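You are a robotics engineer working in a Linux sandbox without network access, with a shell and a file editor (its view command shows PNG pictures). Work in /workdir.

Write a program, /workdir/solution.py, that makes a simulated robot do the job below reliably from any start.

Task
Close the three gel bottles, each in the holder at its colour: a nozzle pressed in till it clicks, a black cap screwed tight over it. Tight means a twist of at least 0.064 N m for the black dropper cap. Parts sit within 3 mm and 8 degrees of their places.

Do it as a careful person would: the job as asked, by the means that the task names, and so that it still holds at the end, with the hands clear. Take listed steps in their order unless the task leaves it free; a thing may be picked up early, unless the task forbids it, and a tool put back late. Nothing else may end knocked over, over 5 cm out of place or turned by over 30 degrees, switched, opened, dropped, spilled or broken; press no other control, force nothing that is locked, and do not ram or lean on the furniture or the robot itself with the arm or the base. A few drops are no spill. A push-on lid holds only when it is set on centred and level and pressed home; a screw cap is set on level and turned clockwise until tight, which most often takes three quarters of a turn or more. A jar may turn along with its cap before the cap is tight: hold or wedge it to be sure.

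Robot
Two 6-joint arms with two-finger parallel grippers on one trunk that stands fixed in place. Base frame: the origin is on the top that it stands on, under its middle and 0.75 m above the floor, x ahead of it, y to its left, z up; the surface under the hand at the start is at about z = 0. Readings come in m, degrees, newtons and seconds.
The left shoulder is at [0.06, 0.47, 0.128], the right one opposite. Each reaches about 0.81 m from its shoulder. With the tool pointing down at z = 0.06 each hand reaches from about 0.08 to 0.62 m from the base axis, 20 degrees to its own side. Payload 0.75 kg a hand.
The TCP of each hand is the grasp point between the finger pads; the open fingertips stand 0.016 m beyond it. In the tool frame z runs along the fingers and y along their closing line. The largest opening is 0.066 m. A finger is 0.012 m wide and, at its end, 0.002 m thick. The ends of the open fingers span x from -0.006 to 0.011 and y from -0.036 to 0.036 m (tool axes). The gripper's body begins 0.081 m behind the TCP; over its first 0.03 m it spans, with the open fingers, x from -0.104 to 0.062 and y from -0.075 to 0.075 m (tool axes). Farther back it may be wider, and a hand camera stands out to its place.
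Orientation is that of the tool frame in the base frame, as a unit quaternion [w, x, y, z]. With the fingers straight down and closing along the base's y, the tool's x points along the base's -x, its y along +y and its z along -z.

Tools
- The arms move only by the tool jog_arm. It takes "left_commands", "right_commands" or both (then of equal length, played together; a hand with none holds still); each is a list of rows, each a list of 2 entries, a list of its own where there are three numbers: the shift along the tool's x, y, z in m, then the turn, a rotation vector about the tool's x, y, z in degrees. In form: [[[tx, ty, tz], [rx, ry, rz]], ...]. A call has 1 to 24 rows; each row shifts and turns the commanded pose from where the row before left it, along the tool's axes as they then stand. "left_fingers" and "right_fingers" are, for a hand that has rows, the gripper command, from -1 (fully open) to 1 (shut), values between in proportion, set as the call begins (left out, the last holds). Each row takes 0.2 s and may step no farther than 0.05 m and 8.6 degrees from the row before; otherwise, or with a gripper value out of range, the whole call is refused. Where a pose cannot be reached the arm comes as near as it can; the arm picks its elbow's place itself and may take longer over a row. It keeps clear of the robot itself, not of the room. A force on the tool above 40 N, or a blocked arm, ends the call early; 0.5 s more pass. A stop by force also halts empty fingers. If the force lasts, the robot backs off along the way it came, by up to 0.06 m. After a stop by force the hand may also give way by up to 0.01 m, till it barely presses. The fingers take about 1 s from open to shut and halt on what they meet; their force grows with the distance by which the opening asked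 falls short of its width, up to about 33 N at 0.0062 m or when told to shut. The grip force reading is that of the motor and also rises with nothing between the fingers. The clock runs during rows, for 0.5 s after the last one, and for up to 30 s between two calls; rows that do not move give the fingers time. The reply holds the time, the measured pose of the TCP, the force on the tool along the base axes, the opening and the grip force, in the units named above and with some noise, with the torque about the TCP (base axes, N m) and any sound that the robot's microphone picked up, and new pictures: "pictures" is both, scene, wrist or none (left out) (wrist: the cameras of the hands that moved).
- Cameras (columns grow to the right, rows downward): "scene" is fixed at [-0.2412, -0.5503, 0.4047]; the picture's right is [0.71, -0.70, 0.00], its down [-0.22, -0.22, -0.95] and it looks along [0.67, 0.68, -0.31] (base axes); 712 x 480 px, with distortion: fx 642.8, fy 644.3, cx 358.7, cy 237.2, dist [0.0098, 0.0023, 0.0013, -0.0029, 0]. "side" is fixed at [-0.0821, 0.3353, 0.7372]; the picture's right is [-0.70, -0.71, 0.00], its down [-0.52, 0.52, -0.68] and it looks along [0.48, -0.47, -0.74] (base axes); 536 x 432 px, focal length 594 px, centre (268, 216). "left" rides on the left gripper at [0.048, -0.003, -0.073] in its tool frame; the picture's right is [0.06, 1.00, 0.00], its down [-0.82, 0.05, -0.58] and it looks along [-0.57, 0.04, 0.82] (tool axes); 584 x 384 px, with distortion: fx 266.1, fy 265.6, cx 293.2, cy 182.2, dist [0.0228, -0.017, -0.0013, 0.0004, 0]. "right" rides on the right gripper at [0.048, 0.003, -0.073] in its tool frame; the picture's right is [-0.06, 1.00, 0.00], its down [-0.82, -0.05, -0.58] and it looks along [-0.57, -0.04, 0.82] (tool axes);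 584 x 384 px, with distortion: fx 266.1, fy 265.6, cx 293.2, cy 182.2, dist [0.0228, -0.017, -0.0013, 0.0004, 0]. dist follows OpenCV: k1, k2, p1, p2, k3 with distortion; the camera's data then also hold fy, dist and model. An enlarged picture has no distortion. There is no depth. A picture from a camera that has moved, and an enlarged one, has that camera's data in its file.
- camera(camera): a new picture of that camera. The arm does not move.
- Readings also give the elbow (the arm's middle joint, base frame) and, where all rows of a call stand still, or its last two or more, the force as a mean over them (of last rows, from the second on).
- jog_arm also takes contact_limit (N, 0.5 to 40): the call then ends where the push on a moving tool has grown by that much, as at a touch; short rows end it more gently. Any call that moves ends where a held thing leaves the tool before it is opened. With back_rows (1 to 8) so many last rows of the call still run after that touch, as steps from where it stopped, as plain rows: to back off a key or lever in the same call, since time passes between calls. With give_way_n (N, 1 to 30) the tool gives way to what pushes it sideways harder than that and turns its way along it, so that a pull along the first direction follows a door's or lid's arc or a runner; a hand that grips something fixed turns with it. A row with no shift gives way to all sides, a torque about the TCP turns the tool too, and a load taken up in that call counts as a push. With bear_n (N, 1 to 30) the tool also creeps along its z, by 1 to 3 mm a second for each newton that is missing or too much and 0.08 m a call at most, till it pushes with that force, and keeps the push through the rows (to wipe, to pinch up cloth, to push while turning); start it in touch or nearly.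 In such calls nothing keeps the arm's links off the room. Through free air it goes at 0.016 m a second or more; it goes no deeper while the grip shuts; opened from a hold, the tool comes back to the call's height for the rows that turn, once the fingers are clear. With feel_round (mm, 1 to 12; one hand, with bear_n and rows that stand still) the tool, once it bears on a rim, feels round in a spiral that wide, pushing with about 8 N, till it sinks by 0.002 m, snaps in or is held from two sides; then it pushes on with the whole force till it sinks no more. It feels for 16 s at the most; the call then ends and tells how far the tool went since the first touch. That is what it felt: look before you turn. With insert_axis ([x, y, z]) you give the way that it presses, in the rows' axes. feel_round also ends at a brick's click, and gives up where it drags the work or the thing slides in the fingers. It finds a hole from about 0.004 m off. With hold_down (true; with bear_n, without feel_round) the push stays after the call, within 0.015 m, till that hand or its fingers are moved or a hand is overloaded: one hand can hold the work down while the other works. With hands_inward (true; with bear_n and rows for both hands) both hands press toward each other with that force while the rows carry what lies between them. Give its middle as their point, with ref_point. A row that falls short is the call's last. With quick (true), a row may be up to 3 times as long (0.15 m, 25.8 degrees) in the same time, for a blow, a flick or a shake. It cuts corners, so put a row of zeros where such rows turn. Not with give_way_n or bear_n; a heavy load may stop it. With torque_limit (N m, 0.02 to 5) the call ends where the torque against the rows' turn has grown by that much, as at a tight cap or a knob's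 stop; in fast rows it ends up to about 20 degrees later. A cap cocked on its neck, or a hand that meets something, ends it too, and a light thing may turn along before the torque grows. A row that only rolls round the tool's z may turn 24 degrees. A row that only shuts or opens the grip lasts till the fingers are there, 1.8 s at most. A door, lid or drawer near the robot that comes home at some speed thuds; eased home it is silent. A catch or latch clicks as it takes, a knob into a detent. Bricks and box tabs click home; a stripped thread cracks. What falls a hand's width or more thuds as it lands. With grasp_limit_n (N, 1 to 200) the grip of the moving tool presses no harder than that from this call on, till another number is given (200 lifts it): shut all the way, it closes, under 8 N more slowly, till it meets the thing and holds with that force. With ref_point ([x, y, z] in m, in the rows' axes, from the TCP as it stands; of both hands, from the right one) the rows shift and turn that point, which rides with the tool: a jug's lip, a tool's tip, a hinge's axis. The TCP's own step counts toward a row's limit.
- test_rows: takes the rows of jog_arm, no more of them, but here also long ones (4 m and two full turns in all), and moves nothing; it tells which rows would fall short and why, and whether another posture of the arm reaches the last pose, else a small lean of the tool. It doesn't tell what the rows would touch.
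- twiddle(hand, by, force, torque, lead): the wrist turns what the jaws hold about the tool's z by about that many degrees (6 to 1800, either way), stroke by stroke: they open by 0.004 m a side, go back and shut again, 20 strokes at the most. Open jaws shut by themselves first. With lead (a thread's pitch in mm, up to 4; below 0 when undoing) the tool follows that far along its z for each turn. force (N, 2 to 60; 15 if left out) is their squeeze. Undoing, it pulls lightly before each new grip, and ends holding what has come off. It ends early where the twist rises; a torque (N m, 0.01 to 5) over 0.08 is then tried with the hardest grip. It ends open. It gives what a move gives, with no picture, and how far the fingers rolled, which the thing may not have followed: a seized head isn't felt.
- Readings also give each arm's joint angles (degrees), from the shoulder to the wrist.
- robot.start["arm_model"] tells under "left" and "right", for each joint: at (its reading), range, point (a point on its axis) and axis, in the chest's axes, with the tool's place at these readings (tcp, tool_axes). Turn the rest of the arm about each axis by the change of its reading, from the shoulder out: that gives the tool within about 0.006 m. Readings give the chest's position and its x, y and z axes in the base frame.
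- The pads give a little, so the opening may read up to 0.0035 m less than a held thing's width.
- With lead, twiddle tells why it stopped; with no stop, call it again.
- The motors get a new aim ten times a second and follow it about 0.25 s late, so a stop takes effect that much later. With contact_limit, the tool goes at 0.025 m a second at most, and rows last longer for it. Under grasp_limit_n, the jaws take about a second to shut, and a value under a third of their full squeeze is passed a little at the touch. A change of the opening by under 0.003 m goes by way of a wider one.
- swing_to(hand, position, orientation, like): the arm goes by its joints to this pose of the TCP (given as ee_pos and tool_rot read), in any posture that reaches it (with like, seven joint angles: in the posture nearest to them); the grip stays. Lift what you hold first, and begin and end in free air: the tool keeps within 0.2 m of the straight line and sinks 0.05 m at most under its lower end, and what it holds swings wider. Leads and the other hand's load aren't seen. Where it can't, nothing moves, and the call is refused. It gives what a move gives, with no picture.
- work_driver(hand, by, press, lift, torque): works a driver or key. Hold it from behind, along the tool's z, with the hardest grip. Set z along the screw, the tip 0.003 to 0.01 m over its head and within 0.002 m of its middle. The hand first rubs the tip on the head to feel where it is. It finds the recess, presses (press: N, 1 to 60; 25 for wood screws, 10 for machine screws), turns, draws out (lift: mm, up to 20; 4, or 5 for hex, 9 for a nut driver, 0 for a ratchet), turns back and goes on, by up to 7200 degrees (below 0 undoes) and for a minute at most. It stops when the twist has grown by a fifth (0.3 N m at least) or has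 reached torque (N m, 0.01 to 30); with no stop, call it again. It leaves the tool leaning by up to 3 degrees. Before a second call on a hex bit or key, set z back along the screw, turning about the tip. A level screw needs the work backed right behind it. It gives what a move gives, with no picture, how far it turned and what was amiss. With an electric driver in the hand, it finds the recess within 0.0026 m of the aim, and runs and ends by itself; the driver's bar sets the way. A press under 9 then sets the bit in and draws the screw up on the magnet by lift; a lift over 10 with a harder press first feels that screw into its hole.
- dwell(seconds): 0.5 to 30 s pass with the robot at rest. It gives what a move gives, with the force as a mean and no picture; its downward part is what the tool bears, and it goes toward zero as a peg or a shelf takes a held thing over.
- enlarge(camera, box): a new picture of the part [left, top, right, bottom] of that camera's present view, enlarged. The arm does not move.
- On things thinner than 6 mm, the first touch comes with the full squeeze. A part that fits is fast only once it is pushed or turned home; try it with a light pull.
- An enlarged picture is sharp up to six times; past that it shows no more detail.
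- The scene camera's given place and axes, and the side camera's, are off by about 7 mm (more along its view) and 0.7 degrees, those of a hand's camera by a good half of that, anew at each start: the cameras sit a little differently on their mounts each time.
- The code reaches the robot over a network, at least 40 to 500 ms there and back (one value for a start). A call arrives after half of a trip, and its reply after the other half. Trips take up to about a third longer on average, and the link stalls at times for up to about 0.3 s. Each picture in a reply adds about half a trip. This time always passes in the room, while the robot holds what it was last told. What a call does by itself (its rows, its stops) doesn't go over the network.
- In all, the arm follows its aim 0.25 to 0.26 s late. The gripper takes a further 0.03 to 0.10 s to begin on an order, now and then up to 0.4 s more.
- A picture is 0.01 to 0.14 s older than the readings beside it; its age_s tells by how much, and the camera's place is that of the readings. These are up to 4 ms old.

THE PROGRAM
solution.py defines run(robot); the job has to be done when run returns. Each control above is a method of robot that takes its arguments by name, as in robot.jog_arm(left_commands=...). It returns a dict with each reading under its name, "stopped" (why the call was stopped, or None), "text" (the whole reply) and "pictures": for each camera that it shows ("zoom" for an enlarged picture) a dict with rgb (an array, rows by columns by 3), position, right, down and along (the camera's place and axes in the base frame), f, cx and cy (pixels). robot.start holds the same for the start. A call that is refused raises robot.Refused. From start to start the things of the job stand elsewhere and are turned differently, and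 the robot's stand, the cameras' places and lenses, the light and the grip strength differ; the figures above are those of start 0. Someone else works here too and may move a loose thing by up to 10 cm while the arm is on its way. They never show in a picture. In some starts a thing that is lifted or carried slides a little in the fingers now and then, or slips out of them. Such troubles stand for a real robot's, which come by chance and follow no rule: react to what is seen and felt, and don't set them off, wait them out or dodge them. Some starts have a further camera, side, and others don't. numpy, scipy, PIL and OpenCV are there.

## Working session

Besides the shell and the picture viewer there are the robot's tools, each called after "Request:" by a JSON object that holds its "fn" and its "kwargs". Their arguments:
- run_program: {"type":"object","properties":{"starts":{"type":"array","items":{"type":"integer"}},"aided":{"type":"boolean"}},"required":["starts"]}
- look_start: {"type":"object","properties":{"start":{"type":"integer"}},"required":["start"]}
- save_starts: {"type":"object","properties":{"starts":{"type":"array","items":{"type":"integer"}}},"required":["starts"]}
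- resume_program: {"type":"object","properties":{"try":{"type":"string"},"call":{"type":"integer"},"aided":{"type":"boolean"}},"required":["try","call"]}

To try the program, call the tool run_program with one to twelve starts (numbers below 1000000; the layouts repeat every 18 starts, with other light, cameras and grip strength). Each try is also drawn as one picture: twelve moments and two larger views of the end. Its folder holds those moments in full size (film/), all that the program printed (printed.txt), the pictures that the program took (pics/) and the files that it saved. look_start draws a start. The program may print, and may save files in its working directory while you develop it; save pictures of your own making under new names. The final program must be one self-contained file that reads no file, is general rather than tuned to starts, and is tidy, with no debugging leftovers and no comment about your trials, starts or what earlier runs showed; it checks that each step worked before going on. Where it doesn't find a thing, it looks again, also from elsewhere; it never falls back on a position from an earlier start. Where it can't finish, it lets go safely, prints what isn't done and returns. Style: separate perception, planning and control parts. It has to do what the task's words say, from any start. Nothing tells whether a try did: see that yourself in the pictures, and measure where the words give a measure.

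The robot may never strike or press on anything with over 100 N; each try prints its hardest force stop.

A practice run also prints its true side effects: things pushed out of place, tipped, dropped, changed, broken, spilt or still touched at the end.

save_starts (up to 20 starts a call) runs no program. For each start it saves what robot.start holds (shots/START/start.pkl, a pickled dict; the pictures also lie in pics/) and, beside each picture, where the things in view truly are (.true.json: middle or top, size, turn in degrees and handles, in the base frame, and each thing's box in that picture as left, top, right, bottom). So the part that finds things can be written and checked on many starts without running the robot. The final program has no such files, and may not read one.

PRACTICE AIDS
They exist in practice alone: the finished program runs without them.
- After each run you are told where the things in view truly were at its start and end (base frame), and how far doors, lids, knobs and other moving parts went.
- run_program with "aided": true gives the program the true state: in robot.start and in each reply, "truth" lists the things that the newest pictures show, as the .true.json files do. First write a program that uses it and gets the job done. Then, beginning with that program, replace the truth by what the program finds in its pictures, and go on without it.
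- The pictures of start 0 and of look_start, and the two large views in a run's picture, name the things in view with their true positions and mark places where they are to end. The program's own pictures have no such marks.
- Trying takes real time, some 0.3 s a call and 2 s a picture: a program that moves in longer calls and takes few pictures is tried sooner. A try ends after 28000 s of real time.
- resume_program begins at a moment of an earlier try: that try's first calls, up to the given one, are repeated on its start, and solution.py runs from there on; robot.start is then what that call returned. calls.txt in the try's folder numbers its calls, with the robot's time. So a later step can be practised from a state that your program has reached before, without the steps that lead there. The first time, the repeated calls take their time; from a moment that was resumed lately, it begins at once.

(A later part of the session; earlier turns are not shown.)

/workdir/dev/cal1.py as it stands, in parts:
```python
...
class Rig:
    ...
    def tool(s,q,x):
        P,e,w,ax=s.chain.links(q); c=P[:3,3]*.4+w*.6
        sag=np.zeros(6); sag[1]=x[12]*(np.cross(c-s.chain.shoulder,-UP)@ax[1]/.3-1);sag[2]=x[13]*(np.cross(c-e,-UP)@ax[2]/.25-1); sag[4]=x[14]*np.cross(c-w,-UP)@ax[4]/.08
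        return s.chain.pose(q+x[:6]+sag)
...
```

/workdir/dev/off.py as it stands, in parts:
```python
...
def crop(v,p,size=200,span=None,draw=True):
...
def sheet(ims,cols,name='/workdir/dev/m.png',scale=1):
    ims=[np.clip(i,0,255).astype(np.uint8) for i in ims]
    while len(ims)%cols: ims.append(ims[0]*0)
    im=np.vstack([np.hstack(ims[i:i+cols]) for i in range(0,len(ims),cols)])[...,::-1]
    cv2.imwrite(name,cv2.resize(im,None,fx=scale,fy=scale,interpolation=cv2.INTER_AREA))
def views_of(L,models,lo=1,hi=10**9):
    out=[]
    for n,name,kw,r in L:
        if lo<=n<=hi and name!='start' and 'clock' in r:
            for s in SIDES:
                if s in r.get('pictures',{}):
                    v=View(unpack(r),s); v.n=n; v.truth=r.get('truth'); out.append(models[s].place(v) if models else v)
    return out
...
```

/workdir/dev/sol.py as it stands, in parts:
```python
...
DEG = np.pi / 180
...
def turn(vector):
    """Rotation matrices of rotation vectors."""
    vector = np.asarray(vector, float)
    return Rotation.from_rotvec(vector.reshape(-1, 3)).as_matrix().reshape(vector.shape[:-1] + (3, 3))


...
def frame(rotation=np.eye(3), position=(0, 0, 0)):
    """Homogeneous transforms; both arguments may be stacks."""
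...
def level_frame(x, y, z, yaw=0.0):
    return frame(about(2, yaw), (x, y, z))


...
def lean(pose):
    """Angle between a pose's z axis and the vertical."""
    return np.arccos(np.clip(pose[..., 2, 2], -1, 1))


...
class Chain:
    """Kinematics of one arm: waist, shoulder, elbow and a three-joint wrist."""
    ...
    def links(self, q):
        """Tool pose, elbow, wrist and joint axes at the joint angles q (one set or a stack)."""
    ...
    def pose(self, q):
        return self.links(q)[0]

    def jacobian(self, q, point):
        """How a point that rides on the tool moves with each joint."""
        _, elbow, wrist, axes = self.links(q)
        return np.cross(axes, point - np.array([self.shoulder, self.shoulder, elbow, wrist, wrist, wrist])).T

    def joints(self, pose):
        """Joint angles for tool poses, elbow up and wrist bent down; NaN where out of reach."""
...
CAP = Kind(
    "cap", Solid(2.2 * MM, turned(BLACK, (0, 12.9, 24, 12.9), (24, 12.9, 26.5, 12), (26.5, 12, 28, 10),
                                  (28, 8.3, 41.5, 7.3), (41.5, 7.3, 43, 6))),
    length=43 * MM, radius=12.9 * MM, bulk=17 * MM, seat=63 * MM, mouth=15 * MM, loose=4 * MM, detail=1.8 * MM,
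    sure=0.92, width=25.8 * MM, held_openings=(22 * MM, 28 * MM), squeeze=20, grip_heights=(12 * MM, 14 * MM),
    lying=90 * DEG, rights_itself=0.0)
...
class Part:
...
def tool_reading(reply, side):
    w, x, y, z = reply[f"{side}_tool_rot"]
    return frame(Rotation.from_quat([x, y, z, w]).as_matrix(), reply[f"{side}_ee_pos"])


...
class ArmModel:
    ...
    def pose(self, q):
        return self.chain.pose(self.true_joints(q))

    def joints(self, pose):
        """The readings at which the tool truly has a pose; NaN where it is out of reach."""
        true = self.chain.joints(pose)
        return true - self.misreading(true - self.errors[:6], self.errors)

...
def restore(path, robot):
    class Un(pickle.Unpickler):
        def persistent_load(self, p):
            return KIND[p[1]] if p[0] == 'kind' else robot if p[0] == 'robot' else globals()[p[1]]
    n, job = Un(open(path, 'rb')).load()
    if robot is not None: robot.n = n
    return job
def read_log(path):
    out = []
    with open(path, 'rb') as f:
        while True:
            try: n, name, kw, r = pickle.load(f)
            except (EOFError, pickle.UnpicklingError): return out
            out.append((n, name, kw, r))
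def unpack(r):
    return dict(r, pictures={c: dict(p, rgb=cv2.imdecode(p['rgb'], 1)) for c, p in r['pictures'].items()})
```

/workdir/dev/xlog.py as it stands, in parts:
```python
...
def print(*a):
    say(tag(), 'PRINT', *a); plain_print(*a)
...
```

```bash
cd /workdir && cat > dev/t.py <<'EOF'
from off import *
ims=[]
for run,ck,ns in (('016_start370','466',(511,512,556,557,611,612)),('016_start367','505',(552,553,737,738,837,838))):
    job=restore(f'/workdir/runs/{run}/ck_{ck}.pkl',None)
    L=read_log(f'/workdir/runs/{run}/log.pkl')
    V=[v for v in views_of(L,job.models,500,900)]
    print([v.n for v in V])
    for n in ns:
        v=min(V,key=lambda v:abs(v.n-n)+(.1 if v.n>n else 0))
        t=min([t for t in v.truth if 'cap' in t['name']],key=lambda t:np.linalg.norm(np.array(t['centre'])-v.tool[:3,3]))
        print(v.n,t, (np.pi-lean(v.tool))/DEG)
        p=Part(CAP,None,level_frame(*(np.array(t['centre'])-[0,0,.0215])))
        ims.append(crop(v,p,300,.035))
sheet(ims,4)
EOF
OMP_NUM_THREADS=1 python3 dev/t.py
```

```text
[509, 512, 554, 557, 609, 612, 619, 630, 632, 662, 665, 706, 709, 761, 764]
512 {'name': 'black dropper cap', 'centre': [0.179, -0.006, 0.103], 'size': [0.026, 0.025, 0.043], 'yaw': 154.0, 'tilt': 0, 'foot_top_z': [0.081, 0.124]} 2.223606872722295
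512 {'name': 'black dropper cap', 'centre': [0.179, -0.006, 0.103], 'size': [0.026, 0.025, 0.043], 'yaw': 154.0, 'tilt': 0, 'foot_top_z': [0.081, 0.124]} 2.223606872722295
557 {'name': 'black dropper cap', 'centre': [0.178, -0.007, 0.101], 'size': [0.026, 0.025, 0.043], 'yaw': -157.0, 'tilt': 0, 'foot_top_z': [0.079, 0.122]} 3.6306741042096746
557 {'name': 'black dropper cap', 'centre': [0.178, -0.007, 0.101], 'size': [0.026, 0.025, 0.043], 'yaw': -157.0, 'tilt': 0, 'foot_top_z': [0.079, 0.122]} 3.6306741042096746
612 {'name': 'black dropper cap', 'centre': [0.179, -0.004, 0.1], 'size': [0.026, 0.025, 0.043], 'yaw': -34.0, 'tilt': 2, 'foot_top_z': [0.078, 0.122]} 7.676258514811622
612 {'name': 'black dropper cap', 'centre': [0.179, -0.004, 0.1], 'size': [0.026, 0.025, 0.043], 'yaw': -34.0, 'tilt': 2, 'foot_top_z': [0.078, 0.122]} 7.676258514811622
[500, 502, 505, 508, 517, 519, 550, 553, 598, 601, 658, 661, 668, 677, 679, 688, 698, 700, 735, 738, 784, 787, 835, 838]
553 {'name': 'black dropper cap', 'centre': [0.269, 0.065, 0.103], 'size': [0.026, 0.025, 0.043], 'yaw': 22.0, 'tilt': 0, 'foot_top_z': [0.082, 0.125]} 0.874217589784559
553 {'name': 'black dropper cap', 'centre': [0.269, 0.065, 0.103], 'size': [0.026, 0.025, 0.043], 'yaw': 22.0, 'tilt': 0, 'foot_top_z': [0.082, 0.125]} 0.874217589784559
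738 {'name': 'black dropper cap', 'centre': [0.272, 0.127, 0.103], 'size': [0.026, 0.025, 0.043], 'yaw': 143.0, 'tilt': 0, 'foot_top_z': [0.081, 0.124]} 1.09772403492472
738 {'name': 'black dropper cap', 'centre': [0.272, 0.127, 0.103], 'size': [0.026, 0.025, 0.043], 'yaw': 143.0, 'tilt': 0, 'foot_top_z': [0.081, 0.124]} 1.09772403492472
838 {'name': 'black dropper cap', 'centre': [0.272, 0.127, 0.099], 'size': [0.026, 0.025, 0.043], 'yaw': -48.0, 'tilt': 0, 'foot_top_z': [0.078, 0.121]} 1.787634179808663
838 {'name': 'black dropper cap', 'centre': [0.272, 0.127, 0.099], 'size': [0.026, 0.025, 0.043], 'yaw': -48.0, 'tilt': 0, 'foot_top_z': [0.078, 0.121]} 1.787634179808663
```

View /workdir/dev/m.png

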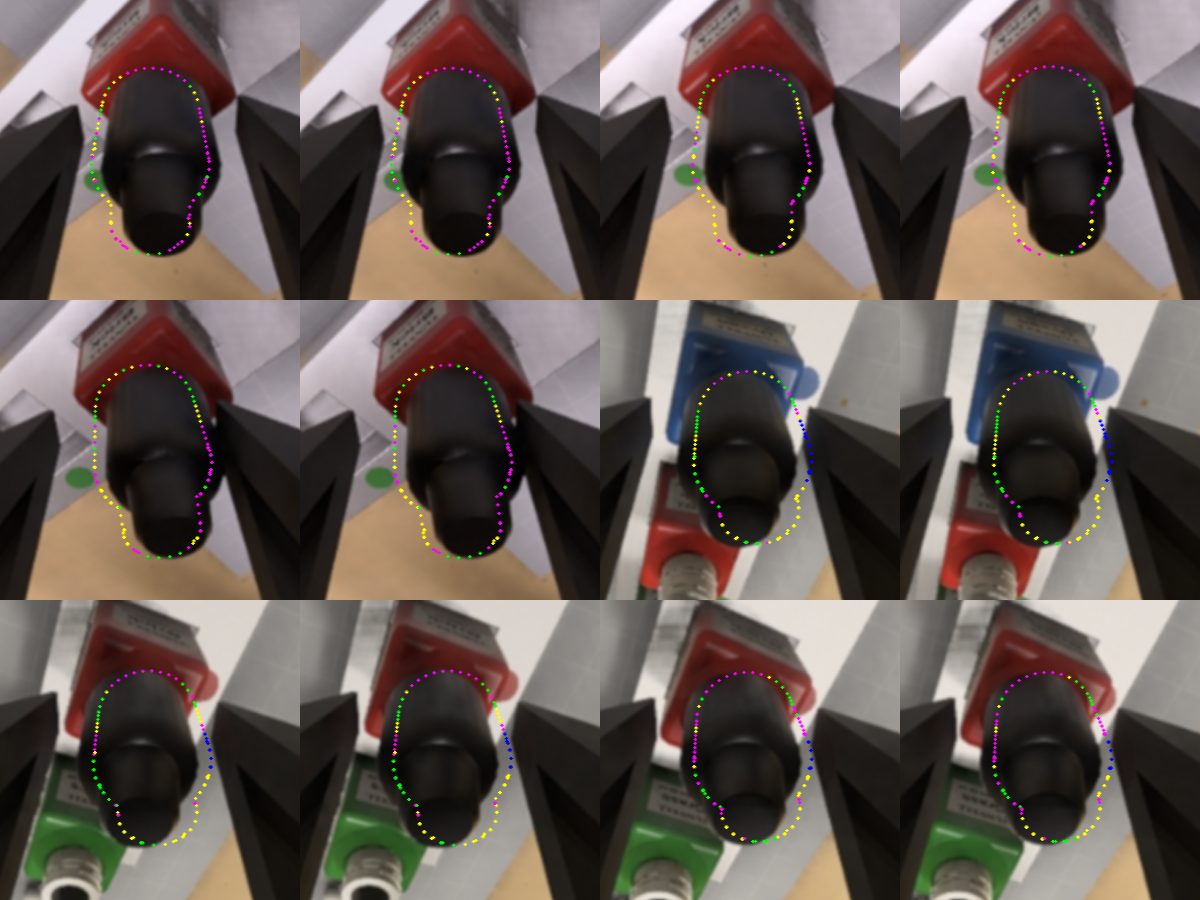

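```bash
cd /workdir && cat > dev/t.py <<'EOF'
from off import *
run,ck,side='016_start370','466','right'
job=restore(f'/workdir/runs/{run}/ck_{ck}.pkl',None)
L=read_log(f'/workdir/runs/{run}/log.pkl'); m=job.models[side]
q0=None
for n,name,kw,r in L:
    if 483<=n<=612:
        q=m.chain.joints(tool_reading(r,side))
        if q0 is None: q0=q; print(q/DEG)
        rows=kw.get(side+'_commands',[])
        if n%4==0 or len(rows)!=4: print(n,len(rows),'G' if side+'_fingers' in kw else ' ',((q-q0)/DEG).round(2),((m.pose(q)-m.pose(q0))[:3,3]*1000).round(1),round((np.pi-lean(m.pose(q)))/DEG,1),r[side+'_force'])
EOF
OMP_NUM_THREADS=1 python3 dev/t.py
```

```text
[76.37 26.5  73.81 -2.52 80.75 -5.5 ]
483 6   [0. 0. 0. 0. 0. 0.] [0. 0. 0.] 0.2 [-1.9, -5.8, -2.3]
484 4   [ 0.03  0.97 -0.09 -0.07  0.02 -0.01] [ 0.   0.2 -7.6] 0.9 [0.1, -1.5, 3.6]
488 4   [ 0.03  1.71  0.17 -0.22  0.09  9.75] [  0.1  -1.6 -15.2] 2.0 [0.0, -1.7, 5.9]
492 4   [ 0.21  1.96 -0.19 -0.2   0.26 49.92] [ -1.2  -0.2 -15.5] 2.1 [0.7, 2.1, 7.6]
496 4   [ 0.17  2.03 -0.21 -0.03  0.17 89.51] [ -1.4   0.2 -15.9] 2.0 [1.3, 3.1, 6.1]
500 4   [ -0.12   2.14  -0.19  -0.12   0.11 119.83] [  1.3  -0.4 -16.9] 2.1 [-0.9, -7.5, 5.7]
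504 4   [ -0.14   2.4   -0.56   0.02   0.52 159.34] [  1.   -0.2 -17.2] 2.4 [-1.1, -5.4, 5.2]
506 2   [  0.04   2.43  -1.04  -0.22   1.12 169.71] [  0.4   0.1 -15. ] 2.5 [-1.6, -7.3, -3.1]
507 1 G [  0.05   2.44  -1.1   -0.22   1.17 169.71] [  0.4   0.2 -14.8] 2.5 [-0.5, -3.8, -1.2]
508 21   [ 0.01  2.34 -1.   -0.04  0.89 24.63] [  0.2   0.8 -14.4] 2.3 [0.2, -0.1, 0.7]
509 1   [ 0.01  2.34 -1.   -0.04  0.89 24.63] [  0.2   0.8 -14.4] 2.3 [0.3, -0.6, -0.4]
510 24   [   0.04    2.31   -0.63   -0.13    0.47 -155.25] [  0.2   0.6 -16.1] 2.2 [-0.5, -0.3, -0.7]
511 1   [   0.04    2.31   -0.63   -0.13    0.47 -155.25] [  0.2   0.6 -16.1] 2.2 [-0.1, -0.3, 0.0]
512 1   [   0.04    2.31   -0.64   -0.13    0.48 -155.26] [  0.2   0.6 -16. ] 2.2 [0.2, -0.5, -2.2]
513 2   [   0.06    2.33   -1.09   -0.13    0.75 -155.3 ] [  0.4   1.7 -13.9] 2.0 [-1.0, -4.7, -2.1]
514 6   [   0.16    2.83   -1.78   -0.07    2.08 -155.35] [ -1.1   0.3 -14.5] 3.2 [-1.6, -6.9, -1.7]
515 1 G [   0.19    2.79   -1.76   -0.15    2.01 -155.31] [ -1.    0.4 -14.3] 3.1 [-1.0, -1.6, -0.5]
516 4   [   0.14    2.75   -1.66   -0.07    2.03 -155.27] [ -1.   -0.1 -14.5] 3.2 [0.5, -5.2, 4.4]
520 4   [   0.25    2.97   -1.92    0.08    2.23 -115.81] [ -2.3   0.6 -14.9] 3.3 [-0.5, -1.6, 7.5]
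524 4   [  0.24   3.17  -2.17  -0.11   2.19 -76.02] [ -1.3   1.6 -15.4] 3.2 [0.7, 1.1, 6.4]
528 4   [  0.14   3.14  -1.97  -0.25   2.01 -35.47] [ -0.1   1.  -16.2] 3.2 [-0.4, -3.7, 3.7]
532 4   [ 0.15  3.4  -2.3  -0.34  2.35 -5.82] [  0.2   1.1 -16.7] 3.5 [1.5, 1.8, 8.2]
536 4   [ 0.18  3.66 -2.65 -0.32  2.72 34.03] [ -0.1   1.4 -17. ] 3.8 [-1.1, -8.0, 5.1]
540 4   [ 0.15  3.72 -2.7  -0.2   2.59 73.95] [ -0.1   2.  -17.4] 3.7 [1.1, 2.5, 8.5]
544 4   [  0.12   3.95  -3.02  -0.15   2.7  103.63] [  0.3   2.9 -17.7] 3.7 [-0.4, -4.7, 6.8]
548 4   [  0.11   3.98  -3.03  -0.15   2.65 143.54] [  0.4   3.1 -17.9] 3.6 [0.6, -1.4, 7.0]
551 2   [  0.1    4.11  -3.26  -0.08   2.89 163.36] [  0.3   3.3 -17.7] 3.8 [-1.0, -6.2, 0.2]
552 1 G [  0.1    4.15  -3.44  -0.02   3.11 163.34] [  0.1   3.3 -17.2] 3.9 [-0.5, -5.6, -1.3]
553 20   [ 0.13  4.1  -3.88 -0.08  3.37 23.75] [  0.3   4.4 -14.5] 3.6 [0.9, 5.2, 1.8]
554 1   [ 0.14  4.1  -3.86 -0.07  3.35 23.76] [  0.2   4.4 -14.6] 3.6 [1.4, 5.2, 2.1]
555 24   [   0.16    4.12   -3.85   -0.08    3.32 -156.47] [  0.1   4.5 -14.8] 3.6 [1.5, 4.5, 1.3]
556 1   [   0.16    4.1    -3.8    -0.08    3.29 -156.47] [  0.1   4.4 -14.9] 3.6 [1.4, 5.2, 1.0]
557 1   [   0.17    4.1    -3.78   -0.08    3.27 -156.46] [ -0.    4.4 -15. ] 3.6 [1.4, 5.4, 1.4]
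558 2   [   0.17    4.09   -4.05   -0.08    3.55 -156.48] [  0.1   4.6 -13.5] 3.6 [-1.3, -6.7, -2.6]
559 6   [   0.22    5.     -4.41   -0.32    5.27 -156.64] [ -0.7  -0.1 -19. ] 5.9 [-1.2, -1.6, -1.8]
560 6   [   0.32    4.95   -4.58   -0.49    5.18 -156.62] [ -0.7   1.  -17.8] 5.6 [-0.8, -1.0, -1.4]
561 6   [   0.39    4.98   -5.13   -0.73    5.94 -156.81] [ -0.5   0.7 -15.1] 5.9 [-1.4, -6.5, -2.4]
562 6   [   0.43    5.73   -5.75   -0.87    6.47 -156.98] [ -0.2   1.2 -18.3] 6.5 [-1.3, -4.7, -2.8]
563 6   [   0.53    5.72   -6.29   -0.95    7.11 -157.16] [ -0.7   1.5 -15.3] 6.6 [-2.2, -7.1, -2.0]
564 6   [   0.66    6.32   -6.84   -1.32    7.81 -157.17] [ -0.6   1.2 -17.3] 7.4 [-1.2, -6.2, -2.5]
565 1 G [   0.6     6.22   -6.74   -1.17    7.63 -157.23] [ -0.6   1.4 -17.1] 7.2 [-0.3, -4.4, 0.4]
568 4   [   0.72    6.5    -7.2    -1.06    8.   -138.05] [ -1.8   2.3 -17.2] 7.4 [0.7, 0.3, 9.0]
572 4   [  0.92   6.54  -7.29  -1.01   7.71 -97.9 ] [ -3.3   4.1 -17.2] 7.0 [-0.1, 4.4, 9.3]
576 4   [  0.58   6.57  -7.08  -1.28   7.4  -57.78] [  0.4   3.3 -18.6] 7.0 [1.4, 3.2, 6.5]
580 4   [  0.59   7.19  -8.01  -1.19   8.51 -28.23] [  0.    3.4 -18.9] 7.8 [-1.8, -8.3, 5.2]
584 4   [ 0.62  7.22 -7.84 -1.02  8.38 11.77] [ -0.9   3.3 -20. ] 7.8 [0.2, -1.0, 7.0]
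588 4   [ 0.83  7.16 -7.76 -0.89  8.26 51.71] [ -3.    3.9 -20. ] 7.7 [2.1, 5.2, 9.6]
591 2   [ 0.89  7.16 -7.76 -0.82  7.98 71.09] [ -3.5   5.  -20.1] 7.4 [0.8, 2.6, 7.7]
592 2   [ 0.89  7.16 -7.76 -0.82  7.98 71.09] [ -3.5   5.  -20.1] 7.4 [0.6, 2.6, 8.3]
593 2   [ 0.89  7.16 -7.76 -0.82  7.98 71.09] [ -3.5   5.  -20.1] 7.4 [0.2, 2.6, 9.1]
594 2   [ 0.89  7.16 -7.76 -0.82  7.98 71.09] [ -3.5   5.  -20.1] 7.4 [-0.2, 1.7, 8.6]
595 3   [ 0.93  7.19 -7.8  -0.88  8.01 76.22] [ -3.6   5.1 -20.1] 7.5 [0.9, 4.2, 9.1]
596 2   [ 0.93  7.19 -7.8  -0.88  8.01 76.22] [ -3.6   5.1 -20.1] 7.5 [1.1, 3.9, 7.8]
597 2   [ 0.93  7.19 -7.8  -0.88  8.01 76.22] [ -3.6   5.1 -20.1] 7.5 [0.6, 3.6, 7.8]
598 2   [ 0.92  7.19 -7.8  -0.87  8.01 76.33] [ -3.6   5.1 -20.1] 7.5 [0.8, 3.4, 8.7]
599 2   [ 0.92  7.19 -7.8  -0.87  8.01 76.33] [ -3.6   5.1 -20.1] 7.5 [-0.1, 2.7, 8.2]
600 4   [ 0.93  7.19 -7.78 -0.88  7.99 76.22] [ -3.6   5.1 -20.2] 7.5 [-0.4, -3.6, 7.7]
601 3   [ 0.93  7.36 -8.07 -0.85  8.28 79.89] [ -3.7   5.3 -20.1] 7.6 [-1.2, -8.3, 5.7]
602 2   [ 0.95  7.37 -8.1  -0.85  8.29 79.9 ] [ -3.8   5.4 -20.1] 7.6 [-1.1, -8.2, 5.0]
603 2   [ 0.94  7.38 -8.11 -0.84  8.3  80.02] [ -3.8   5.4 -20.1] 7.6 [-0.6, -5.9, 6.0]
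604 2   [ 0.94  7.38 -8.11 -0.84  8.3  80.02] [ -3.8   5.4 -20.1] 7.6 [-0.7, -7.1, 5.7]
605 2   [ 0.94  7.38 -8.11 -0.84  8.3  80.02] [ -3.8   5.4 -20.1] 7.6 [-0.1, -5.9, 6.1]
606 2   [ 0.98  7.48 -8.35 -0.87  8.55 79.93] [ -4.    5.6 -19.7] 7.7 [-1.4, -7.1, 0.0]
607 1 G [ 1.01  7.37 -8.32 -0.87  8.62 79.95] [ -4.3   5.3 -19. ] 7.7 [-1.2, -5.1, -3.9]
608 9   [ 1.06  7.44 -8.75 -1.03  8.91 25.  ] [ -4.    6.1 -17.4] 7.7 [0.9, 2.8, 0.7]
609 1   [ 1.06  7.44 -8.75 -1.03  8.91 25.  ] [ -4.    6.1 -17.4] 7.7 [0.2, 2.8, 0.2]
610 24   [   1.12    7.46   -8.67   -1.02    8.82 -154.94] [ -4.5   6.2 -18. ] 7.7 [-0.7, -0.1, -0.3]
611 1   [   1.12    7.46   -8.68   -1.03    8.83 -155.09] [ -4.5   6.2 -17.9] 7.7 [-0.3, -0.4, 0.5]
612 1   [   1.12    7.46   -8.68   -1.03    8.83 -155.09] [ -4.5   6.2 -17.9] 7.7 [0.6, 0.1, -0.8]
```

```bash
cd /workdir && cat > dev/t_slack.py <<'EOF'
from off import *
import matplotlib
EOF
python3 -c "import matplotlib" 2>&1; cat > dev/t_slack.py <<'EOF'
from off import *
def series(run,side):
    L=read_log(f'/workdir/runs/{run}/log.pkl'); start=unpack(L[0][3]); ch=Chain(start,side)
    cmd=tool_reading(start,side); out=[]
    for n,name,kw,r in L[1:]:
        rows=kw.get(side+'_commands')
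        if not rows: continue
        for t,w in rows: cmd=cmd@frame(turn(np.array(w)*DEG),t)
        if r['stopped']: break
        T=tool_reading(r,side); q=ch.joints(T); a=ch.joints(cmd)
        _,_,_,axes=ch.links(q)
        tau=-(ch.jacobian(q,T[:3,3]).T@np.array(r[side+'_force'])+axes@np.array(r[side+'_wrist_torque']))
        out.append(np.r_[n,q/DEG,(a-q)/DEG,tau,len(rows),np.allclose(np.array(rows[-1]),0,atol=1e-6)])
    return np.array(out)
if __name__=='__main__':
    S=series('016_start370','right')
    K=np.array([43,265,227,10,37,10.])
    for s in S:
        if 466<=s[0]<=570: print(int(s[0]),int(s[19]),s[7:13].round(2),(s[13:19]/K/DEG).round(2),(s[7:13]-s[13:19]/K/DEG).round(2))
EOF
OMP_NUM_THREADS=1 python3 dev/t_slack.py
```

```text
Traceback (most recent call last):
  File "<string>", line 1, in <module>
    import matplotlib
ModuleNotFoundError: No module named 'matplotlib'
468 18 [ 0.16  0.4  -0.28  0.42 -0.14 -0.31] [-0.05  0.05 -0.16 -0.72 -1.08 -0.11] [ 0.21  0.36 -0.12  1.15  0.94 -0.19]
469 1 [ 0.16  0.39 -0.26  0.42 -0.15 -0.31] [-0.05 -0.02 -0.25 -0.48 -1.25 -0.11] [ 0.21  0.4  -0.    0.9   1.1  -0.2 ]
470 1 [ 0.16  0.18 -0.17  0.44 -0.18 -0.07] [ 0.12 -0.06 -0.44  0.29 -1.62  0.06] [ 0.04  0.24  0.27  0.15  1.44 -0.14]
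471 8 [-0.11  0.38  0.1   0.65 -0.05 -0.27] [-0.21  0.22  0.15 -0.02 -0.28  0.08] [ 0.11  0.17 -0.05  0.67  0.23 -0.36]
472 2 [ 0.   -0.3  -0.31  0.45  0.2  -0.11] [ 0.13 -0.1  -0.06  0.21 -0.1  -0.03] [-0.13 -0.21 -0.25  0.24  0.3  -0.08]
473 6 [ 0.08 -0.18 -0.41  0.75  0.38 -0.32] [ 0.34 -0.07  0.09  1.01  0.67  0.2 ] [-0.25 -0.11 -0.5  -0.26 -0.29 -0.52]
474 6 [ 0.05 -0.28 -0.28  0.45  0.23  0.09] [-0.14 -0.06  0.01  0.16  0.46  0.12] [ 0.18 -0.23 -0.29  0.29 -0.23 -0.03]
475 1 [ 0.05 -0.26 -0.3   0.45  0.22  0.02] [0.11 0.02 0.38 0.75 1.33 0.24] [-0.06 -0.28 -0.68 -0.3  -1.11 -0.22]
476 8 [-0.08 -0.54 -1.    0.39  0.55  0.09] [-0.43 -0.38 -0.19 -0.71  0.86  0.06] [ 0.34 -0.17 -0.81  1.1  -0.3   0.03]
477 1 [-0.12 -0.5  -0.99  0.47  0.59  0.02] [-0.08 -0.33 -0.12 -0.09  0.93 -0.11] [-0.04 -0.17 -0.87  0.56 -0.33  0.13]
478 19 [-0.01 -0.47 -0.29  0.43  0.02 -0.08] [ 0.55  0.11  0.52  1.56  2.26 -0.24] [-0.56 -0.58 -0.8  -1.13 -2.24  0.15]
479 1 [-0.01 -0.45 -0.34  0.43  0.06 -0.08] [-0.22  0.17  0.54  0.18  2.2  -0.01] [ 0.21 -0.62 -0.89  0.25 -2.14 -0.08]
480 5 [-0.21 -1.   -0.39  0.44  0.26 -0.28] [-0.22 -0.08  0.53  0.25  2.94 -0.11] [ 0.01 -0.93 -0.92  0.19 -2.69 -0.17]
481 4 [ 0.2   0.61 -0.41  0.38  0.34 -0.32] [ 0.61  0.3   0.22  1.13 -0.23 -0.06] [-0.41  0.31 -0.62 -0.75  0.56 -0.26]
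482 2 [ 0.01 -0.2  -0.78  0.4   0.2  -0.1 ] [ 0.06 -0.03  0.03 -0.1   0.06  0.  ] [-0.06 -0.17 -0.82  0.5   0.14 -0.1 ]
483 6 [-0.   -0.17 -0.62  0.33  0.18 -0.14] [-0.26 -0.2  -0.5  -0.25 -1.5   0.05] [ 0.26  0.03 -0.12  0.59  1.68 -0.19]
484 4 [-0.03  0.69 -0.5   0.4   0.15 -0.13] [ 0.3   0.32  0.12  0.47 -0.78  0.06] [-0.34  0.37 -0.62 -0.07  0.93 -0.19]
485 4 [ 0.15  0.48 -0.69  0.35  0.69 -0.21] [ 0.12  0.18  0.39  0.42  1.14 -0.02] [ 0.03  0.3  -1.08 -0.07 -0.44 -0.19]
486 4 [ 0.03  0.7   0.01  0.46  0.21 -0.16] [-0.11  0.51  0.08 -0.48 -1.3   0.11] [ 0.14  0.2  -0.07  0.94  1.51 -0.27]
487 4 [ 0.06  0.89 -0.24  0.35  0.48 -0.12] [ 0.2   0.75  0.4   0.2  -0.73 -0.03] [-0.14  0.14 -0.63  0.14  1.22 -0.09]
488 4 [-0.01  0.82 -0.16  0.39  0.45  0.26] [ 0.21  0.6   0.31  1.08 -0.59  0.27] [-0.22  0.22 -0.48 -0.68  1.04 -0.01]
489 4 [0.04 0.64 0.12 0.2  0.21 0.27] [ 0.35  0.54  0.18  0.36 -1.12  0.16] [-0.31  0.1  -0.06 -0.17  1.33  0.11]
490 4 [-0.    0.7   0.01  0.19  0.44  0.26] [-0.17  0.66  0.39 -0.38 -0.52 -0.02] [ 0.16  0.04 -0.38  0.57  0.96  0.28]
491 4 [-0.04  0.55  0.23  0.17  0.2   0.33] [ 0.27  0.47  0.11  0.76 -1.03  0.37] [-0.31  0.08  0.13 -0.58  1.22 -0.04]
492 4 [-0.19  0.57  0.2   0.38  0.28  0.09] [0.06 0.76 0.65 0.49 0.3  0.23] [-0.25 -0.19 -0.45 -0.11 -0.02 -0.14]
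493 4 [-0.1   0.54  0.24  0.11  0.32  0.41] [0.34 0.74 0.59 0.28 0.16 0.01] [-0.45 -0.2  -0.35 -0.17  0.16  0.4 ]
494 4 [-0.18  0.52  0.22  0.27  0.3   0.21] [ 0.06  0.51  0.24 -0.74 -0.18  0.3 ] [-0.24  0.01 -0.03  1.    0.48 -0.09]
495 4 [-0.16  0.52  0.22  0.16  0.37  0.59] [-0.26  0.82  0.81 -0.57  1.1   0.14] [ 0.1  -0.3  -0.59  0.73 -0.72  0.45]
496 4 [-0.15  0.5   0.22  0.2   0.37  0.5 ] [0.24 0.7  0.71 0.67 1.25 0.25] [-0.39 -0.19 -0.49 -0.46 -0.89  0.25]
497 4 [-0.08  0.44  0.29  0.15  0.29  0.43] [0.04 0.28 0.16 0.53 0.04 0.1 ] [-0.12  0.16  0.12 -0.39  0.25  0.33]
498 4 [0.16 0.42 0.2  0.22 0.43 0.48] [0.57 0.72 0.84 1.34 1.64 0.36] [-0.41 -0.3  -0.65 -1.12 -1.21  0.12]
499 4 [0.12 0.41 0.19 0.3  0.43 0.26] [0.38 0.42 0.29 1.41 0.36 0.4 ] [-0.26 -0.01 -0.1  -1.12  0.07 -0.14]
500 4 [ 0.08  0.88 -0.22  0.34  0.47 -0.2 ] [ 0.63  0.61 -0.01  1.25 -1.94  0.09] [-0.55  0.27 -0.2  -0.91  2.41 -0.29]
501 4 [ 0.13  0.76 -0.01  0.21  0.28  0.4 ] [ 0.73  0.54  0.15  1.59 -0.92 -0.02] [-0.6   0.21 -0.16 -1.38  1.2   0.42]
502 4 [ 0.1   0.81 -0.13  0.23  0.41  0.41] [ 0.61  0.52  0.03  1.07 -1.5   0.06] [-0.51  0.29 -0.15 -0.84  1.91  0.34]
503 4 [ 0.1   0.76 -0.06  0.23  0.32  0.21] [ 0.29  0.58  0.02  0.75 -1.66  0.03] [-0.2   0.17 -0.08 -0.52  1.99  0.18]
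504 4 [0.1  0.62 0.16 0.2  0.06 0.29] [ 0.17  0.55  0.06  0.33 -1.45  0.07] [-0.08  0.06  0.1  -0.13  1.51  0.22]
505 4 [0.02 0.71 0.   0.31 0.2  0.02] [ 0.49  0.73  0.54  1.18  0.15 -0.14] [-0.47 -0.02 -0.53 -0.87  0.04  0.17]
506 2 [-0.05 -0.35 -0.18  0.31 -0.21 -0.21] [ 0.2  -0.32 -0.66 -0.41 -1.92 -0.04] [-0.25 -0.03  0.48  0.72  1.71 -0.18]
507 1 [-0.05 -0.36 -0.12  0.31 -0.25 -0.21] [ 0.29 -0.14 -0.33  0.61 -1.11  0.03] [-0.35 -0.22  0.21 -0.3   0.85 -0.25]
508 21 [-0.02 -0.26 -0.22  0.14  0.02 -0.14] [ 0.14  0.07  0.04  0.59 -0.06 -0.01] [-0.16 -0.33 -0.26 -0.46  0.08 -0.12]
509 1 [-0.02 -0.26 -0.22  0.14  0.02 -0.14] [ 0.28 -0.04 -0.05  0.64 -0.09 -0.02] [-0.3  -0.22 -0.17 -0.51  0.11 -0.12]
510 24 [-0.05 -0.23 -0.59  0.22  0.44 -0.25] [-0.22 -0.06 -0.06 -0.34 -0.02 -0.2 ] [ 0.17 -0.17 -0.53  0.56  0.47 -0.05]
511 1 [-0.05 -0.23 -0.59  0.22  0.44 -0.25] [-0.01  0.01 -0.01  0.13 -0.02 -0.02] [-0.03 -0.24 -0.58  0.09  0.47 -0.23]
512 1 [-0.05 -0.23 -0.58  0.22  0.43 -0.25] [ 0.2  -0.22 -0.18  0.47 -0.04 -0.02] [-0.25 -0.01 -0.4  -0.25  0.46 -0.23]
513 2 [ 0.03 -0.25 -0.37  0.19  0.26 -0.07] [ 0.13 -0.21 -0.42  0.12 -1.19  0.01] [-0.1  -0.04  0.05  0.07  1.45 -0.08]
514 6 [-0.05 -0.5  -0.13  0.33 -0.22 -0.07] [ 0.09 -0.16 -0.52 -0.05 -1.78  0.05] [-0.14 -0.34  0.39  0.38  1.55 -0.12]
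515 1 [-0.07 -0.46 -0.15  0.41 -0.16 -0.11] [-0.36 -0.03 -0.12 -0.43 -0.35 -0.05] [ 0.29 -0.43 -0.03  0.84  0.19 -0.06]
516 4 [ 0.1   0.93 -0.33  0.26  0.43 -0.15] [ 1.14  0.48  0.05  1.61 -1.26 -0.02] [-1.04  0.45 -0.38 -1.34  1.69 -0.13]
517 4 [ 0.03  0.68  0.04  0.3  -0.03  0.44] [ 0.53  0.69  0.38  1.04 -0.63  0.08] [-0.51 -0.01 -0.34 -0.75  0.6   0.35]
518 4 [ 0.03  0.8  -0.16  0.22  0.19  0.4 ] [ 0.21  0.83  0.48 -0.07 -0.8   0.29] [-0.19 -0.03 -0.63  0.29  0.99  0.12]
519 4 [-0.01  0.75 -0.09  0.23  0.18  0.31] [0.46 0.93 0.85 0.8  0.76 0.07] [-0.47 -0.19 -0.94 -0.58 -0.57  0.25]
520 4 [-0.01  0.71 -0.07  0.11  0.23  0.39] [-0.07  0.79  0.45 -0.33 -0.52  0.07] [ 0.06 -0.08 -0.52  0.45  0.75  0.32]
521 4 [-0.06  0.69 -0.08  0.33  0.37  0.01] [ 0.05  0.53  0.06 -0.84 -1.31  0.29] [-0.11  0.16 -0.13  1.18  1.68 -0.28]
522 4 [-0.03  0.58  0.11  0.28  0.27  0.3 ] [-0.54  0.67  0.64 -1.49  0.84  0.06] [ 0.51 -0.09 -0.53  1.77 -0.56  0.24]
523 4 [-0.03  0.65 -0.02  0.31  0.52  0.17] [0.29 0.94 0.94 0.57 1.28 0.11] [-0.32 -0.29 -0.96 -0.27 -0.76  0.06]
524 4 [0.01 0.51 0.18 0.3  0.27 0.6 ] [0.22 0.7  0.57 0.85 0.44 0.14] [-0.21 -0.19 -0.38 -0.55 -0.17  0.46]
525 4 [0.02 0.54 0.1  0.39 0.43 0.44] [0.94 0.73 0.77 2.03 1.15 0.14] [-0.92 -0.19 -0.66 -1.63 -0.72  0.3 ]
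526 4 [0.07 0.51 0.12 0.4  0.42 0.47] [0.14 0.72 0.55 0.25 0.39 0.08] [-0.07 -0.21 -0.43  0.14  0.03  0.39]
527 4 [ 0.07  0.57 -0.02  0.43  0.54  0.49] [ 0.66  0.46  0.24  1.76 -0.11  0.35] [-0.59  0.11 -0.26 -1.32  0.65  0.15]
528 4 [ 0.1   0.54 -0.02  0.45  0.45  0.05] [ 0.3   0.45  0.12  0.49 -0.6   0.14] [-0.19  0.09 -0.14 -0.04  1.05 -0.09]
529 4 [ 0.04  0.78 -0.05  0.42  0.23 -0.14] [ 0.31  0.61  0.15  0.64 -1.35 -0.03] [-0.27  0.16 -0.2  -0.22  1.58 -0.11]
530 4 [0.08 0.7  0.05 0.35 0.12 0.31] [ 0.4   0.67  0.09  1.33 -1.73  0.25] [-0.32  0.02 -0.04 -0.98  1.85  0.06]
531 4 [0.03 0.69 0.02 0.46 0.18 0.28] [0.57 0.91 0.75 1.51 0.26 0.06] [-0.54 -0.22 -0.73 -1.05 -0.08  0.21]
532 4 [0.05 0.63 0.1  0.44 0.1  0.24] [0.61 0.83 0.67 1.32 0.2  0.19] [-0.56 -0.2  -0.58 -0.88 -0.1   0.05]
533 4 [ 0.03  0.61  0.09  0.49  0.11 -0.03] [ 0.55  0.65  0.35  0.6  -0.78 -0.01] [-0.51 -0.04 -0.27 -0.11  0.9  -0.02]
534 4 [0.06 0.55 0.17 0.41 0.05 0.41] [ 0.11  0.74  0.4  -0.07 -0.77  0.13] [-0.05 -0.19 -0.23  0.48  0.81  0.28]
535 4 [0.04 0.58 0.12 0.41 0.06 0.14] [ 0.61  0.46 -0.05  0.99 -1.63  0.23] [-0.57  0.12  0.18 -0.58  1.69 -0.08]
536 4 [ 0.02  0.37  0.45  0.42 -0.26  0.38] [ 0.54  0.54 -0.1   0.67 -2.19  0.25] [-0.53 -0.16  0.55 -0.25  1.93  0.13]
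537 4 [ 0.06  0.32  0.53  0.27 -0.33  0.2 ] [ 0.62  0.8   0.51  0.46 -0.49 -0.06] [-0.55 -0.48  0.02 -0.19  0.16  0.26]
538 4 [ 0.08  0.33  0.48  0.31 -0.13  0.52] [0.1  0.8  0.63 0.05 0.3  0.04] [-0.02 -0.47 -0.14  0.26 -0.43  0.48]
539 4 [ 0.06  0.3   0.52  0.31 -0.19  0.41] [ 0.02  0.81  0.59 -0.08  0.04  0.34] [ 0.04 -0.5  -0.07  0.39 -0.23  0.07]
540 4 [ 0.05  0.31  0.5   0.3  -0.14  0.47] [0.24 0.87 0.74 0.29 0.44 0.27] [-0.19 -0.57 -0.25  0.   -0.58  0.2 ]
541 4 [0.12 0.36 0.39 0.14 0.11 0.45] [-0.17  0.98  1.11 -0.36  2.04  0.06] [ 0.29 -0.62 -0.72  0.5  -1.93  0.39]
542 4 [ 0.07  0.8  -0.08  0.36  0.27 -0.1 ] [ 0.3   0.47 -0.02  0.16 -1.36 -0.07] [-0.23  0.33 -0.06  0.21  1.63 -0.02]
543 4 [ 0.07  0.76 -0.02  0.3   0.21  0.48] [ 0.63  0.51  0.08  0.39 -1.13  0.28] [-0.56  0.25 -0.09 -0.08  1.33  0.2 ]
544 4 [0.02 0.62 0.19 0.44 0.08 0.23] [ 0.5   0.72  0.22  0.91 -1.31  0.02] [-0.48 -0.1  -0.03 -0.47  1.38  0.21]
545 4 [0.1  0.59 0.22 0.27 0.08 0.32] [ 0.24  0.74  0.5   0.43 -0.04  0.18] [-0.14 -0.15 -0.28 -0.16  0.12  0.14]
546 4 [0.08 0.63 0.14 0.35 0.21 0.37] [ 0.16  0.79  0.5   0.55 -0.2   0.26] [-0.08 -0.16 -0.35 -0.2   0.41  0.11]
547 4 [0.09 0.61 0.17 0.32 0.15 0.31] [0.21 0.91 0.8  0.66 0.83 0.17] [-0.11 -0.3  -0.63 -0.34 -0.68  0.14]
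548 4 [0.03 0.59 0.21 0.45 0.13 0.32] [ 0.55  0.76  0.45  1.72 -0.29  0.16] [-0.52 -0.17 -0.25 -1.28  0.42  0.16]
549 4 [0.06 0.6  0.17 0.37 0.17 0.24] [ 0.73  0.72  0.43  1.79 -0.26  0.18] [-0.67 -0.12 -0.26 -1.42  0.43  0.06]
550 4 [0.06 0.58 0.19 0.32 0.17 0.36] [-0.17  1.    0.68  0.87 -0.32  0.15] [ 0.23 -0.42 -0.49 -0.55  0.49  0.2 ]
551 2 [ 0.03 -0.37 -0.57  0.23  0.24  0.02] [ 0.41  0.05 -0.31  0.72 -1.43 -0.22] [-0.38 -0.42 -0.26 -0.49  1.67  0.24]
552 1 [ 0.03 -0.41 -0.4   0.18  0.02  0.04] [ 0.54 -0.12 -0.4   1.09 -1.35  0.15] [-0.51 -0.29 -0.   -0.91  1.36 -0.11]
553 20 [-0.   -0.36  0.05  0.23 -0.24 -0.37] [-0.19  0.17  0.41 -0.6   1.24 -0.32] [ 0.18 -0.53 -0.36  0.83 -1.47 -0.05]
554 1 [-0.01 -0.36  0.02  0.23 -0.22 -0.38] [ 0.11  0.21  0.44 -0.1   1.29 -0.26] [-0.13 -0.56 -0.42  0.33 -1.51 -0.12]
555 24 [-0.03 -0.37  0.02  0.24 -0.18 -0.14] [ 0.29  0.12  0.34  0.23  1.08 -0.26] [-0.32 -0.49 -0.32  0.01 -1.27  0.12]
556 1 [-0.03 -0.36 -0.03  0.24 -0.15 -0.14] [ 0.07  0.09  0.36 -0.13  1.32 -0.09] [-0.1  -0.45 -0.4   0.36 -1.48 -0.05]
557 1 [-0.04 -0.36 -0.05  0.24 -0.13 -0.16] [ 0.05  0.14  0.41 -0.18  1.39 -0.15] [-0.09 -0.49 -0.46  0.42 -1.52 -0.01]
558 2 [ 0.06 -0.23 -0.56  0.18  0.25 -0.09] [ 0.26 -0.26 -0.57 -0.23 -1.73  0.04] [-0.2   0.03  0.01  0.41  1.98 -0.13]
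559 6 [ 0.   -0.6  -0.47  0.26 -0.05  0.04] [-0.5  -0.23 -0.27 -0.55 -0.7   0.04] [ 0.5  -0.37 -0.19  0.81  0.66  0.01]
560 6 [-0.05 -0.21 -0.64  0.34  0.44 -0.13] [-0.29 -0.16 -0.18 -1.12 -0.35 -0.12] [ 0.24 -0.06 -0.47  1.47  0.78 -0.01]
561 6 [-0.02 -0.28 -0.28  0.32 -0.1   0.08] [ 0.19 -0.23 -0.52 -0.13 -1.57 -0.13] [-0.21 -0.05  0.24  0.45  1.48  0.21]
562 6 [ 0.01 -0.66 -0.2   0.32 -0.    0.05] [-0.1  -0.27 -0.44 -0.05 -1.    0.1 ] [ 0.11 -0.39  0.24  0.37  1.   -0.04]
563 6 [-0.05 -0.24 -0.29  0.26  0.06  0.07] [-0.25 -0.2  -0.54 -1.12 -1.83  0.07] [ 0.2  -0.05  0.26  1.38  1.89 -0.01]
564 6 [-0.08 -0.52 -0.27  0.45 -0.02 -0.11] [ 0.17 -0.26 -0.52  0.32 -1.53  0.23] [-0.26 -0.27  0.24  0.13  1.5  -0.34]
565 1 [-0.03 -0.43 -0.38  0.3   0.15 -0.05] [ 0.48  0.03 -0.23  1.08 -1.27  0.11] [-0.51 -0.45 -0.14 -0.78  1.42 -0.16]
566 4 [ 0.04  0.8  -0.17  0.5   0.28  0.02] [ 0.5   0.6  -0.11 -0.52 -2.63 -0.08] [-0.45  0.2  -0.06  1.02  2.9   0.1 ]
567 4 [0.01 0.62 0.16 0.38 0.02 0.39] [ 0.6   0.86  0.49  0.83 -0.56  0.18] [-0.59 -0.25 -0.34 -0.45  0.58  0.21]
568 4 [-0.06  0.6   0.19  0.29  0.    0.7 ] [ 0.36  0.94  0.64  0.13 -0.24  0.29] [-0.42 -0.34 -0.44  0.16  0.25  0.41]
569 4 [-0.07  0.69  0.07  0.1   0.18  0.78] [ 0.47  0.87  0.52  0.38 -0.53  0.31] [-0.54 -0.17 -0.45 -0.28  0.71  0.46]
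570 4 [-0.17  0.65  0.21  0.08  0.13  0.42] [-0.19  0.8   0.52 -1.08 -0.14  0.36] [ 0.02 -0.15 -0.31  1.16  0.27  0.07]
```

```bash
cd /workdir && cat > dev/t.py <<'EOF'
from off import *
run,ck,side='016_start370','466','right'
L=read_log(f'/workdir/runs/{run}/log.pkl'); ch=Chain(unpack(L[0][3]),side)
D=[]
for n,name,kw,r in L:
    if 483<=n<=612:
        q=ch.joints(tool_reading(r,side))/DEG; j=np.array(r[side+'_joint angles'])[[0,1,3,4,5,6]]
        D.append(q-j)
        if n in(505,506,507,508,509,510,511,512,552,553,554,555): print(n,q.round(2),j,r['clock'],r[side+'_elbow'])
print(np.mean(D,0),np.std(D,0))
for n,name,kw,r in L:
    if n in (508,553): print(kw)
print(L[553][3]['text'])
EOF
OMP_NUM_THREADS=1 python3 dev/t.py
```

```text
505 [ 76.31  28.81  73.41  -2.6   81.13 164.11] [ 76.2  28.8  73.4  -2.5  81.  164. ] 1120.7 [0.1052, -0.2808, 0.3621]
506 [ 76.41  28.93  72.77  -2.73  81.87 164.21] [ 76.4  28.9  72.7  -2.7  81.8 164.1] 1121.8 [0.1042, -0.2816, 0.3637]
507 [ 76.42  28.94  72.71  -2.73  81.91 164.21] [ 76.4  28.9  72.7  -2.7  81.8 164.1] 1122.9 [0.1042, -0.2816, 0.3637]
508 [76.38 28.84 72.81 -2.56 81.64 19.13] [76.4 28.9 72.7 -2.6 81.7 19.1] 1127.8 [0.1042, -0.2816, 0.3637]
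509 [76.38 28.84 72.81 -2.56 81.64 19.13] [76.4 28.9 72.7 -2.6 81.7 19.1] 1128.8 [0.1042, -0.2816, 0.3637]
510 [  76.41   28.81   73.18   -2.64   81.21 -160.75] [  76.4   28.9   73.    -2.6   81.3 -160.9] 1134.6 [0.1042, -0.2816, 0.3637]
511 [  76.41   28.81   73.18   -2.64   81.21 -160.75] [  76.4   28.9   73.    -2.6   81.3 -160.9] 1135.5 [0.1057, -0.2777, 0.3596]
512 [  76.41   28.81   73.17   -2.64   81.23 -160.75] [  76.4   28.9   73.    -2.6   81.3 -160.9] 1136.4 [0.1057, -0.2777, 0.3596]
552 [ 76.47  30.65  70.38  -2.54  83.86 157.84] [ 76.4  30.7  70.3  -2.6  83.8 157.8] 1197.2 [0.1071, -0.2735, 0.3582]
553 [76.5  30.6  69.94 -2.59 84.12 18.25] [76.5 30.7 69.8 -2.6 84.2 18.2] 1202.0 [0.1071, -0.2735, 0.3582]
554 [76.51 30.6  69.96 -2.59 84.1  18.26] [76.5 30.7 69.8 -2.6 84.2 18.2] 1202.9 [0.1071, -0.2735, 0.3582]
555 [  76.53   30.62   69.96   -2.6    84.06 -161.97] [  76.5   30.7   69.9   -2.6   84.1 -162. ] 1208.6 [0.1071, -0.2735, 0.3582]
[ 0.02 -0.05  0.1  -0.   -0.06  0.08] [0.04 0.05 0.07 0.06 0.08 0.05]
{'right_commands': [[[0.0, 0.0, 0.0], [-0.0, -0.0, -7.63158]], [[0.0, 0.0, 0.0], [-0.0, -0.0, -7.63158]], [[0.0, 0.0, 0.0], [-0.0, 0.0, -7.63158]], [[0.0, 0.0, 0.0], [-0.0, -0.0, -7.63158]], [[0.0, 0.0, 0.0], [-0.0, -0.0, -7.63158]], [[0.0, 0.0, 0.0], [-0.0, -0.0, -7.63158]], [[0.0, 0.0, 0.0], [0.0, -0.0, -7.63158]], [[0.0, 0.0, 0.0], [-0.0, -0.0, -7.63158]], [[0.0, 0.0, 0.0], [-0.0, 0.0, -7.63158]], [[0.0, 0.0, 0.0], [-0.0, -0.0, -7.63158]], [[0.0, 0.0, 0.0], [-0.0, -0.0, -7.63158]], [[0.0, 0.0, 0.0], [0.0, 0.0, -7.63158]], [[0.0, 0.0, 0.0], [-0.0, -0.0, -7.63158]], [[0.0, 0.0, 0.0], [-0.0, -0.0, -7.63158]], [[0.0, 0.0, 0.0], [0.0, 0.0, -7.63158]], [[0.0, 0.0, 0.0], [-0.0, -0.0, -7.63158]], [[0.0, 0.0, 0.0], [0.0, 0.0, -7.63158]], [[0.0, 0.0, 0.0], [0.0, -0.0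, -7.63158]], [[0.0, 0.0, 0.0], [0.0, 0.0, -7.63158]], [[0.0, 0.0, 0.0], [0.0, 0.0, 0.0]], [[0.0, 0.0, 0.0], [0.0, 0.0, 0.0]]]}
{'right_commands': [[[0.0, 0.0, 0.0], [-0.0, 0.0, -7.77778]], [[0.0, 0.0, 0.0], [-0.0, -0.0, -7.77778]], [[0.0, 0.0, 0.0], [-0.0, 0.0, -7.77778]], [[0.0, 0.0, 0.0], [0.0, 0.0, -7.77778]], [[0.0, 0.0, 0.0], [-0.0, -0.0, -7.77778]], [[0.0, 0.0, 0.0], [-0.0, -0.0, -7.77778]], [[0.0, 0.0, 0.0], [0.0, -0.0, -7.77778]], [[0.0, 0.0, 0.0], [-0.0, -0.0, -7.77778]], [[0.0, 0.0, 0.0], [-0.0, -0.0, -7.77778]], [[0.0, 0.0, 0.0], [0.0, -0.0, -7.77778]], [[0.0, 0.0, 0.0], [0.0, 0.0, -7.77778]], [[0.0, 0.0, 0.0], [-0.0, -0.0, -7.77778]], [[0.0, 0.0, 0.0], [0.0, -0.0, -7.77778]], [[0.0, 0.0, 0.0], [0.0, 0.0, -7.77778]], [[0.0, 0.0, 0.0], [-0.0, -0.0, -7.77778]], [[0.0, 0.0, 0.0], [0.0, -0.0, -7.77778]], [[0.0, 0.0, 0.0], [0.0, 0.0, -7.77778]], [[0.0, 0.0, 0.0], [0.0, -0.0, -7.77778]], [[0.0, 0.0, 0.0], [0.0, 0.0, 0.0]], [[0.0, 0.0, 0.0], [0.0, 0.0, 0.0]]]}
clock: 1202.0
left_ee_pos: [0.2403, 0.4096, 0.2593]
left_tool_rot: [0.009, -0.004, 1.0, 0.03]
left_force: [0.3, -0.4, -0.3]
left_mean force: [-0.07, -0.23, -0.14]
left_wrist_torque: [0.01, 0.01, 0.0]
left_opening: 0.0654
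left_grasp_force: 0.0
left_joint angles: [22.2, -31.4, 0.0, 113.1, -3.5, 98.7, 22.1]
left_elbow: [-0.0389, 0.5099, 0.4163]
right_ee_pos: [0.1816, -0.0025, 0.1023]
right_tool_rot: [-0.011, -0.489, 0.871, -0.045]
right_force: [0.9, 5.2, 1.8]
right_mean force: [1.28, 3.79, 0.64]
right_wrist_torque: [-0.2, 0.1, -0.07]
right_opening: 0.0382
right_grasp_force: 0.1
right_joint angles: [76.5, 30.7, 0.0, 69.8, -2.6, 84.2, 18.2]
right_elbow: [0.1071, -0.2735, 0.3582]
right joints allow a turn about the tool's z of: [150.0, -190.0]
chest position: [-0.0, 0.0001, 0.1281]
chest axes: [[1.0, 0.0, 0.0], [0.0, 1.0, 0.0], [0.0, 0.0, 1.0]]
```

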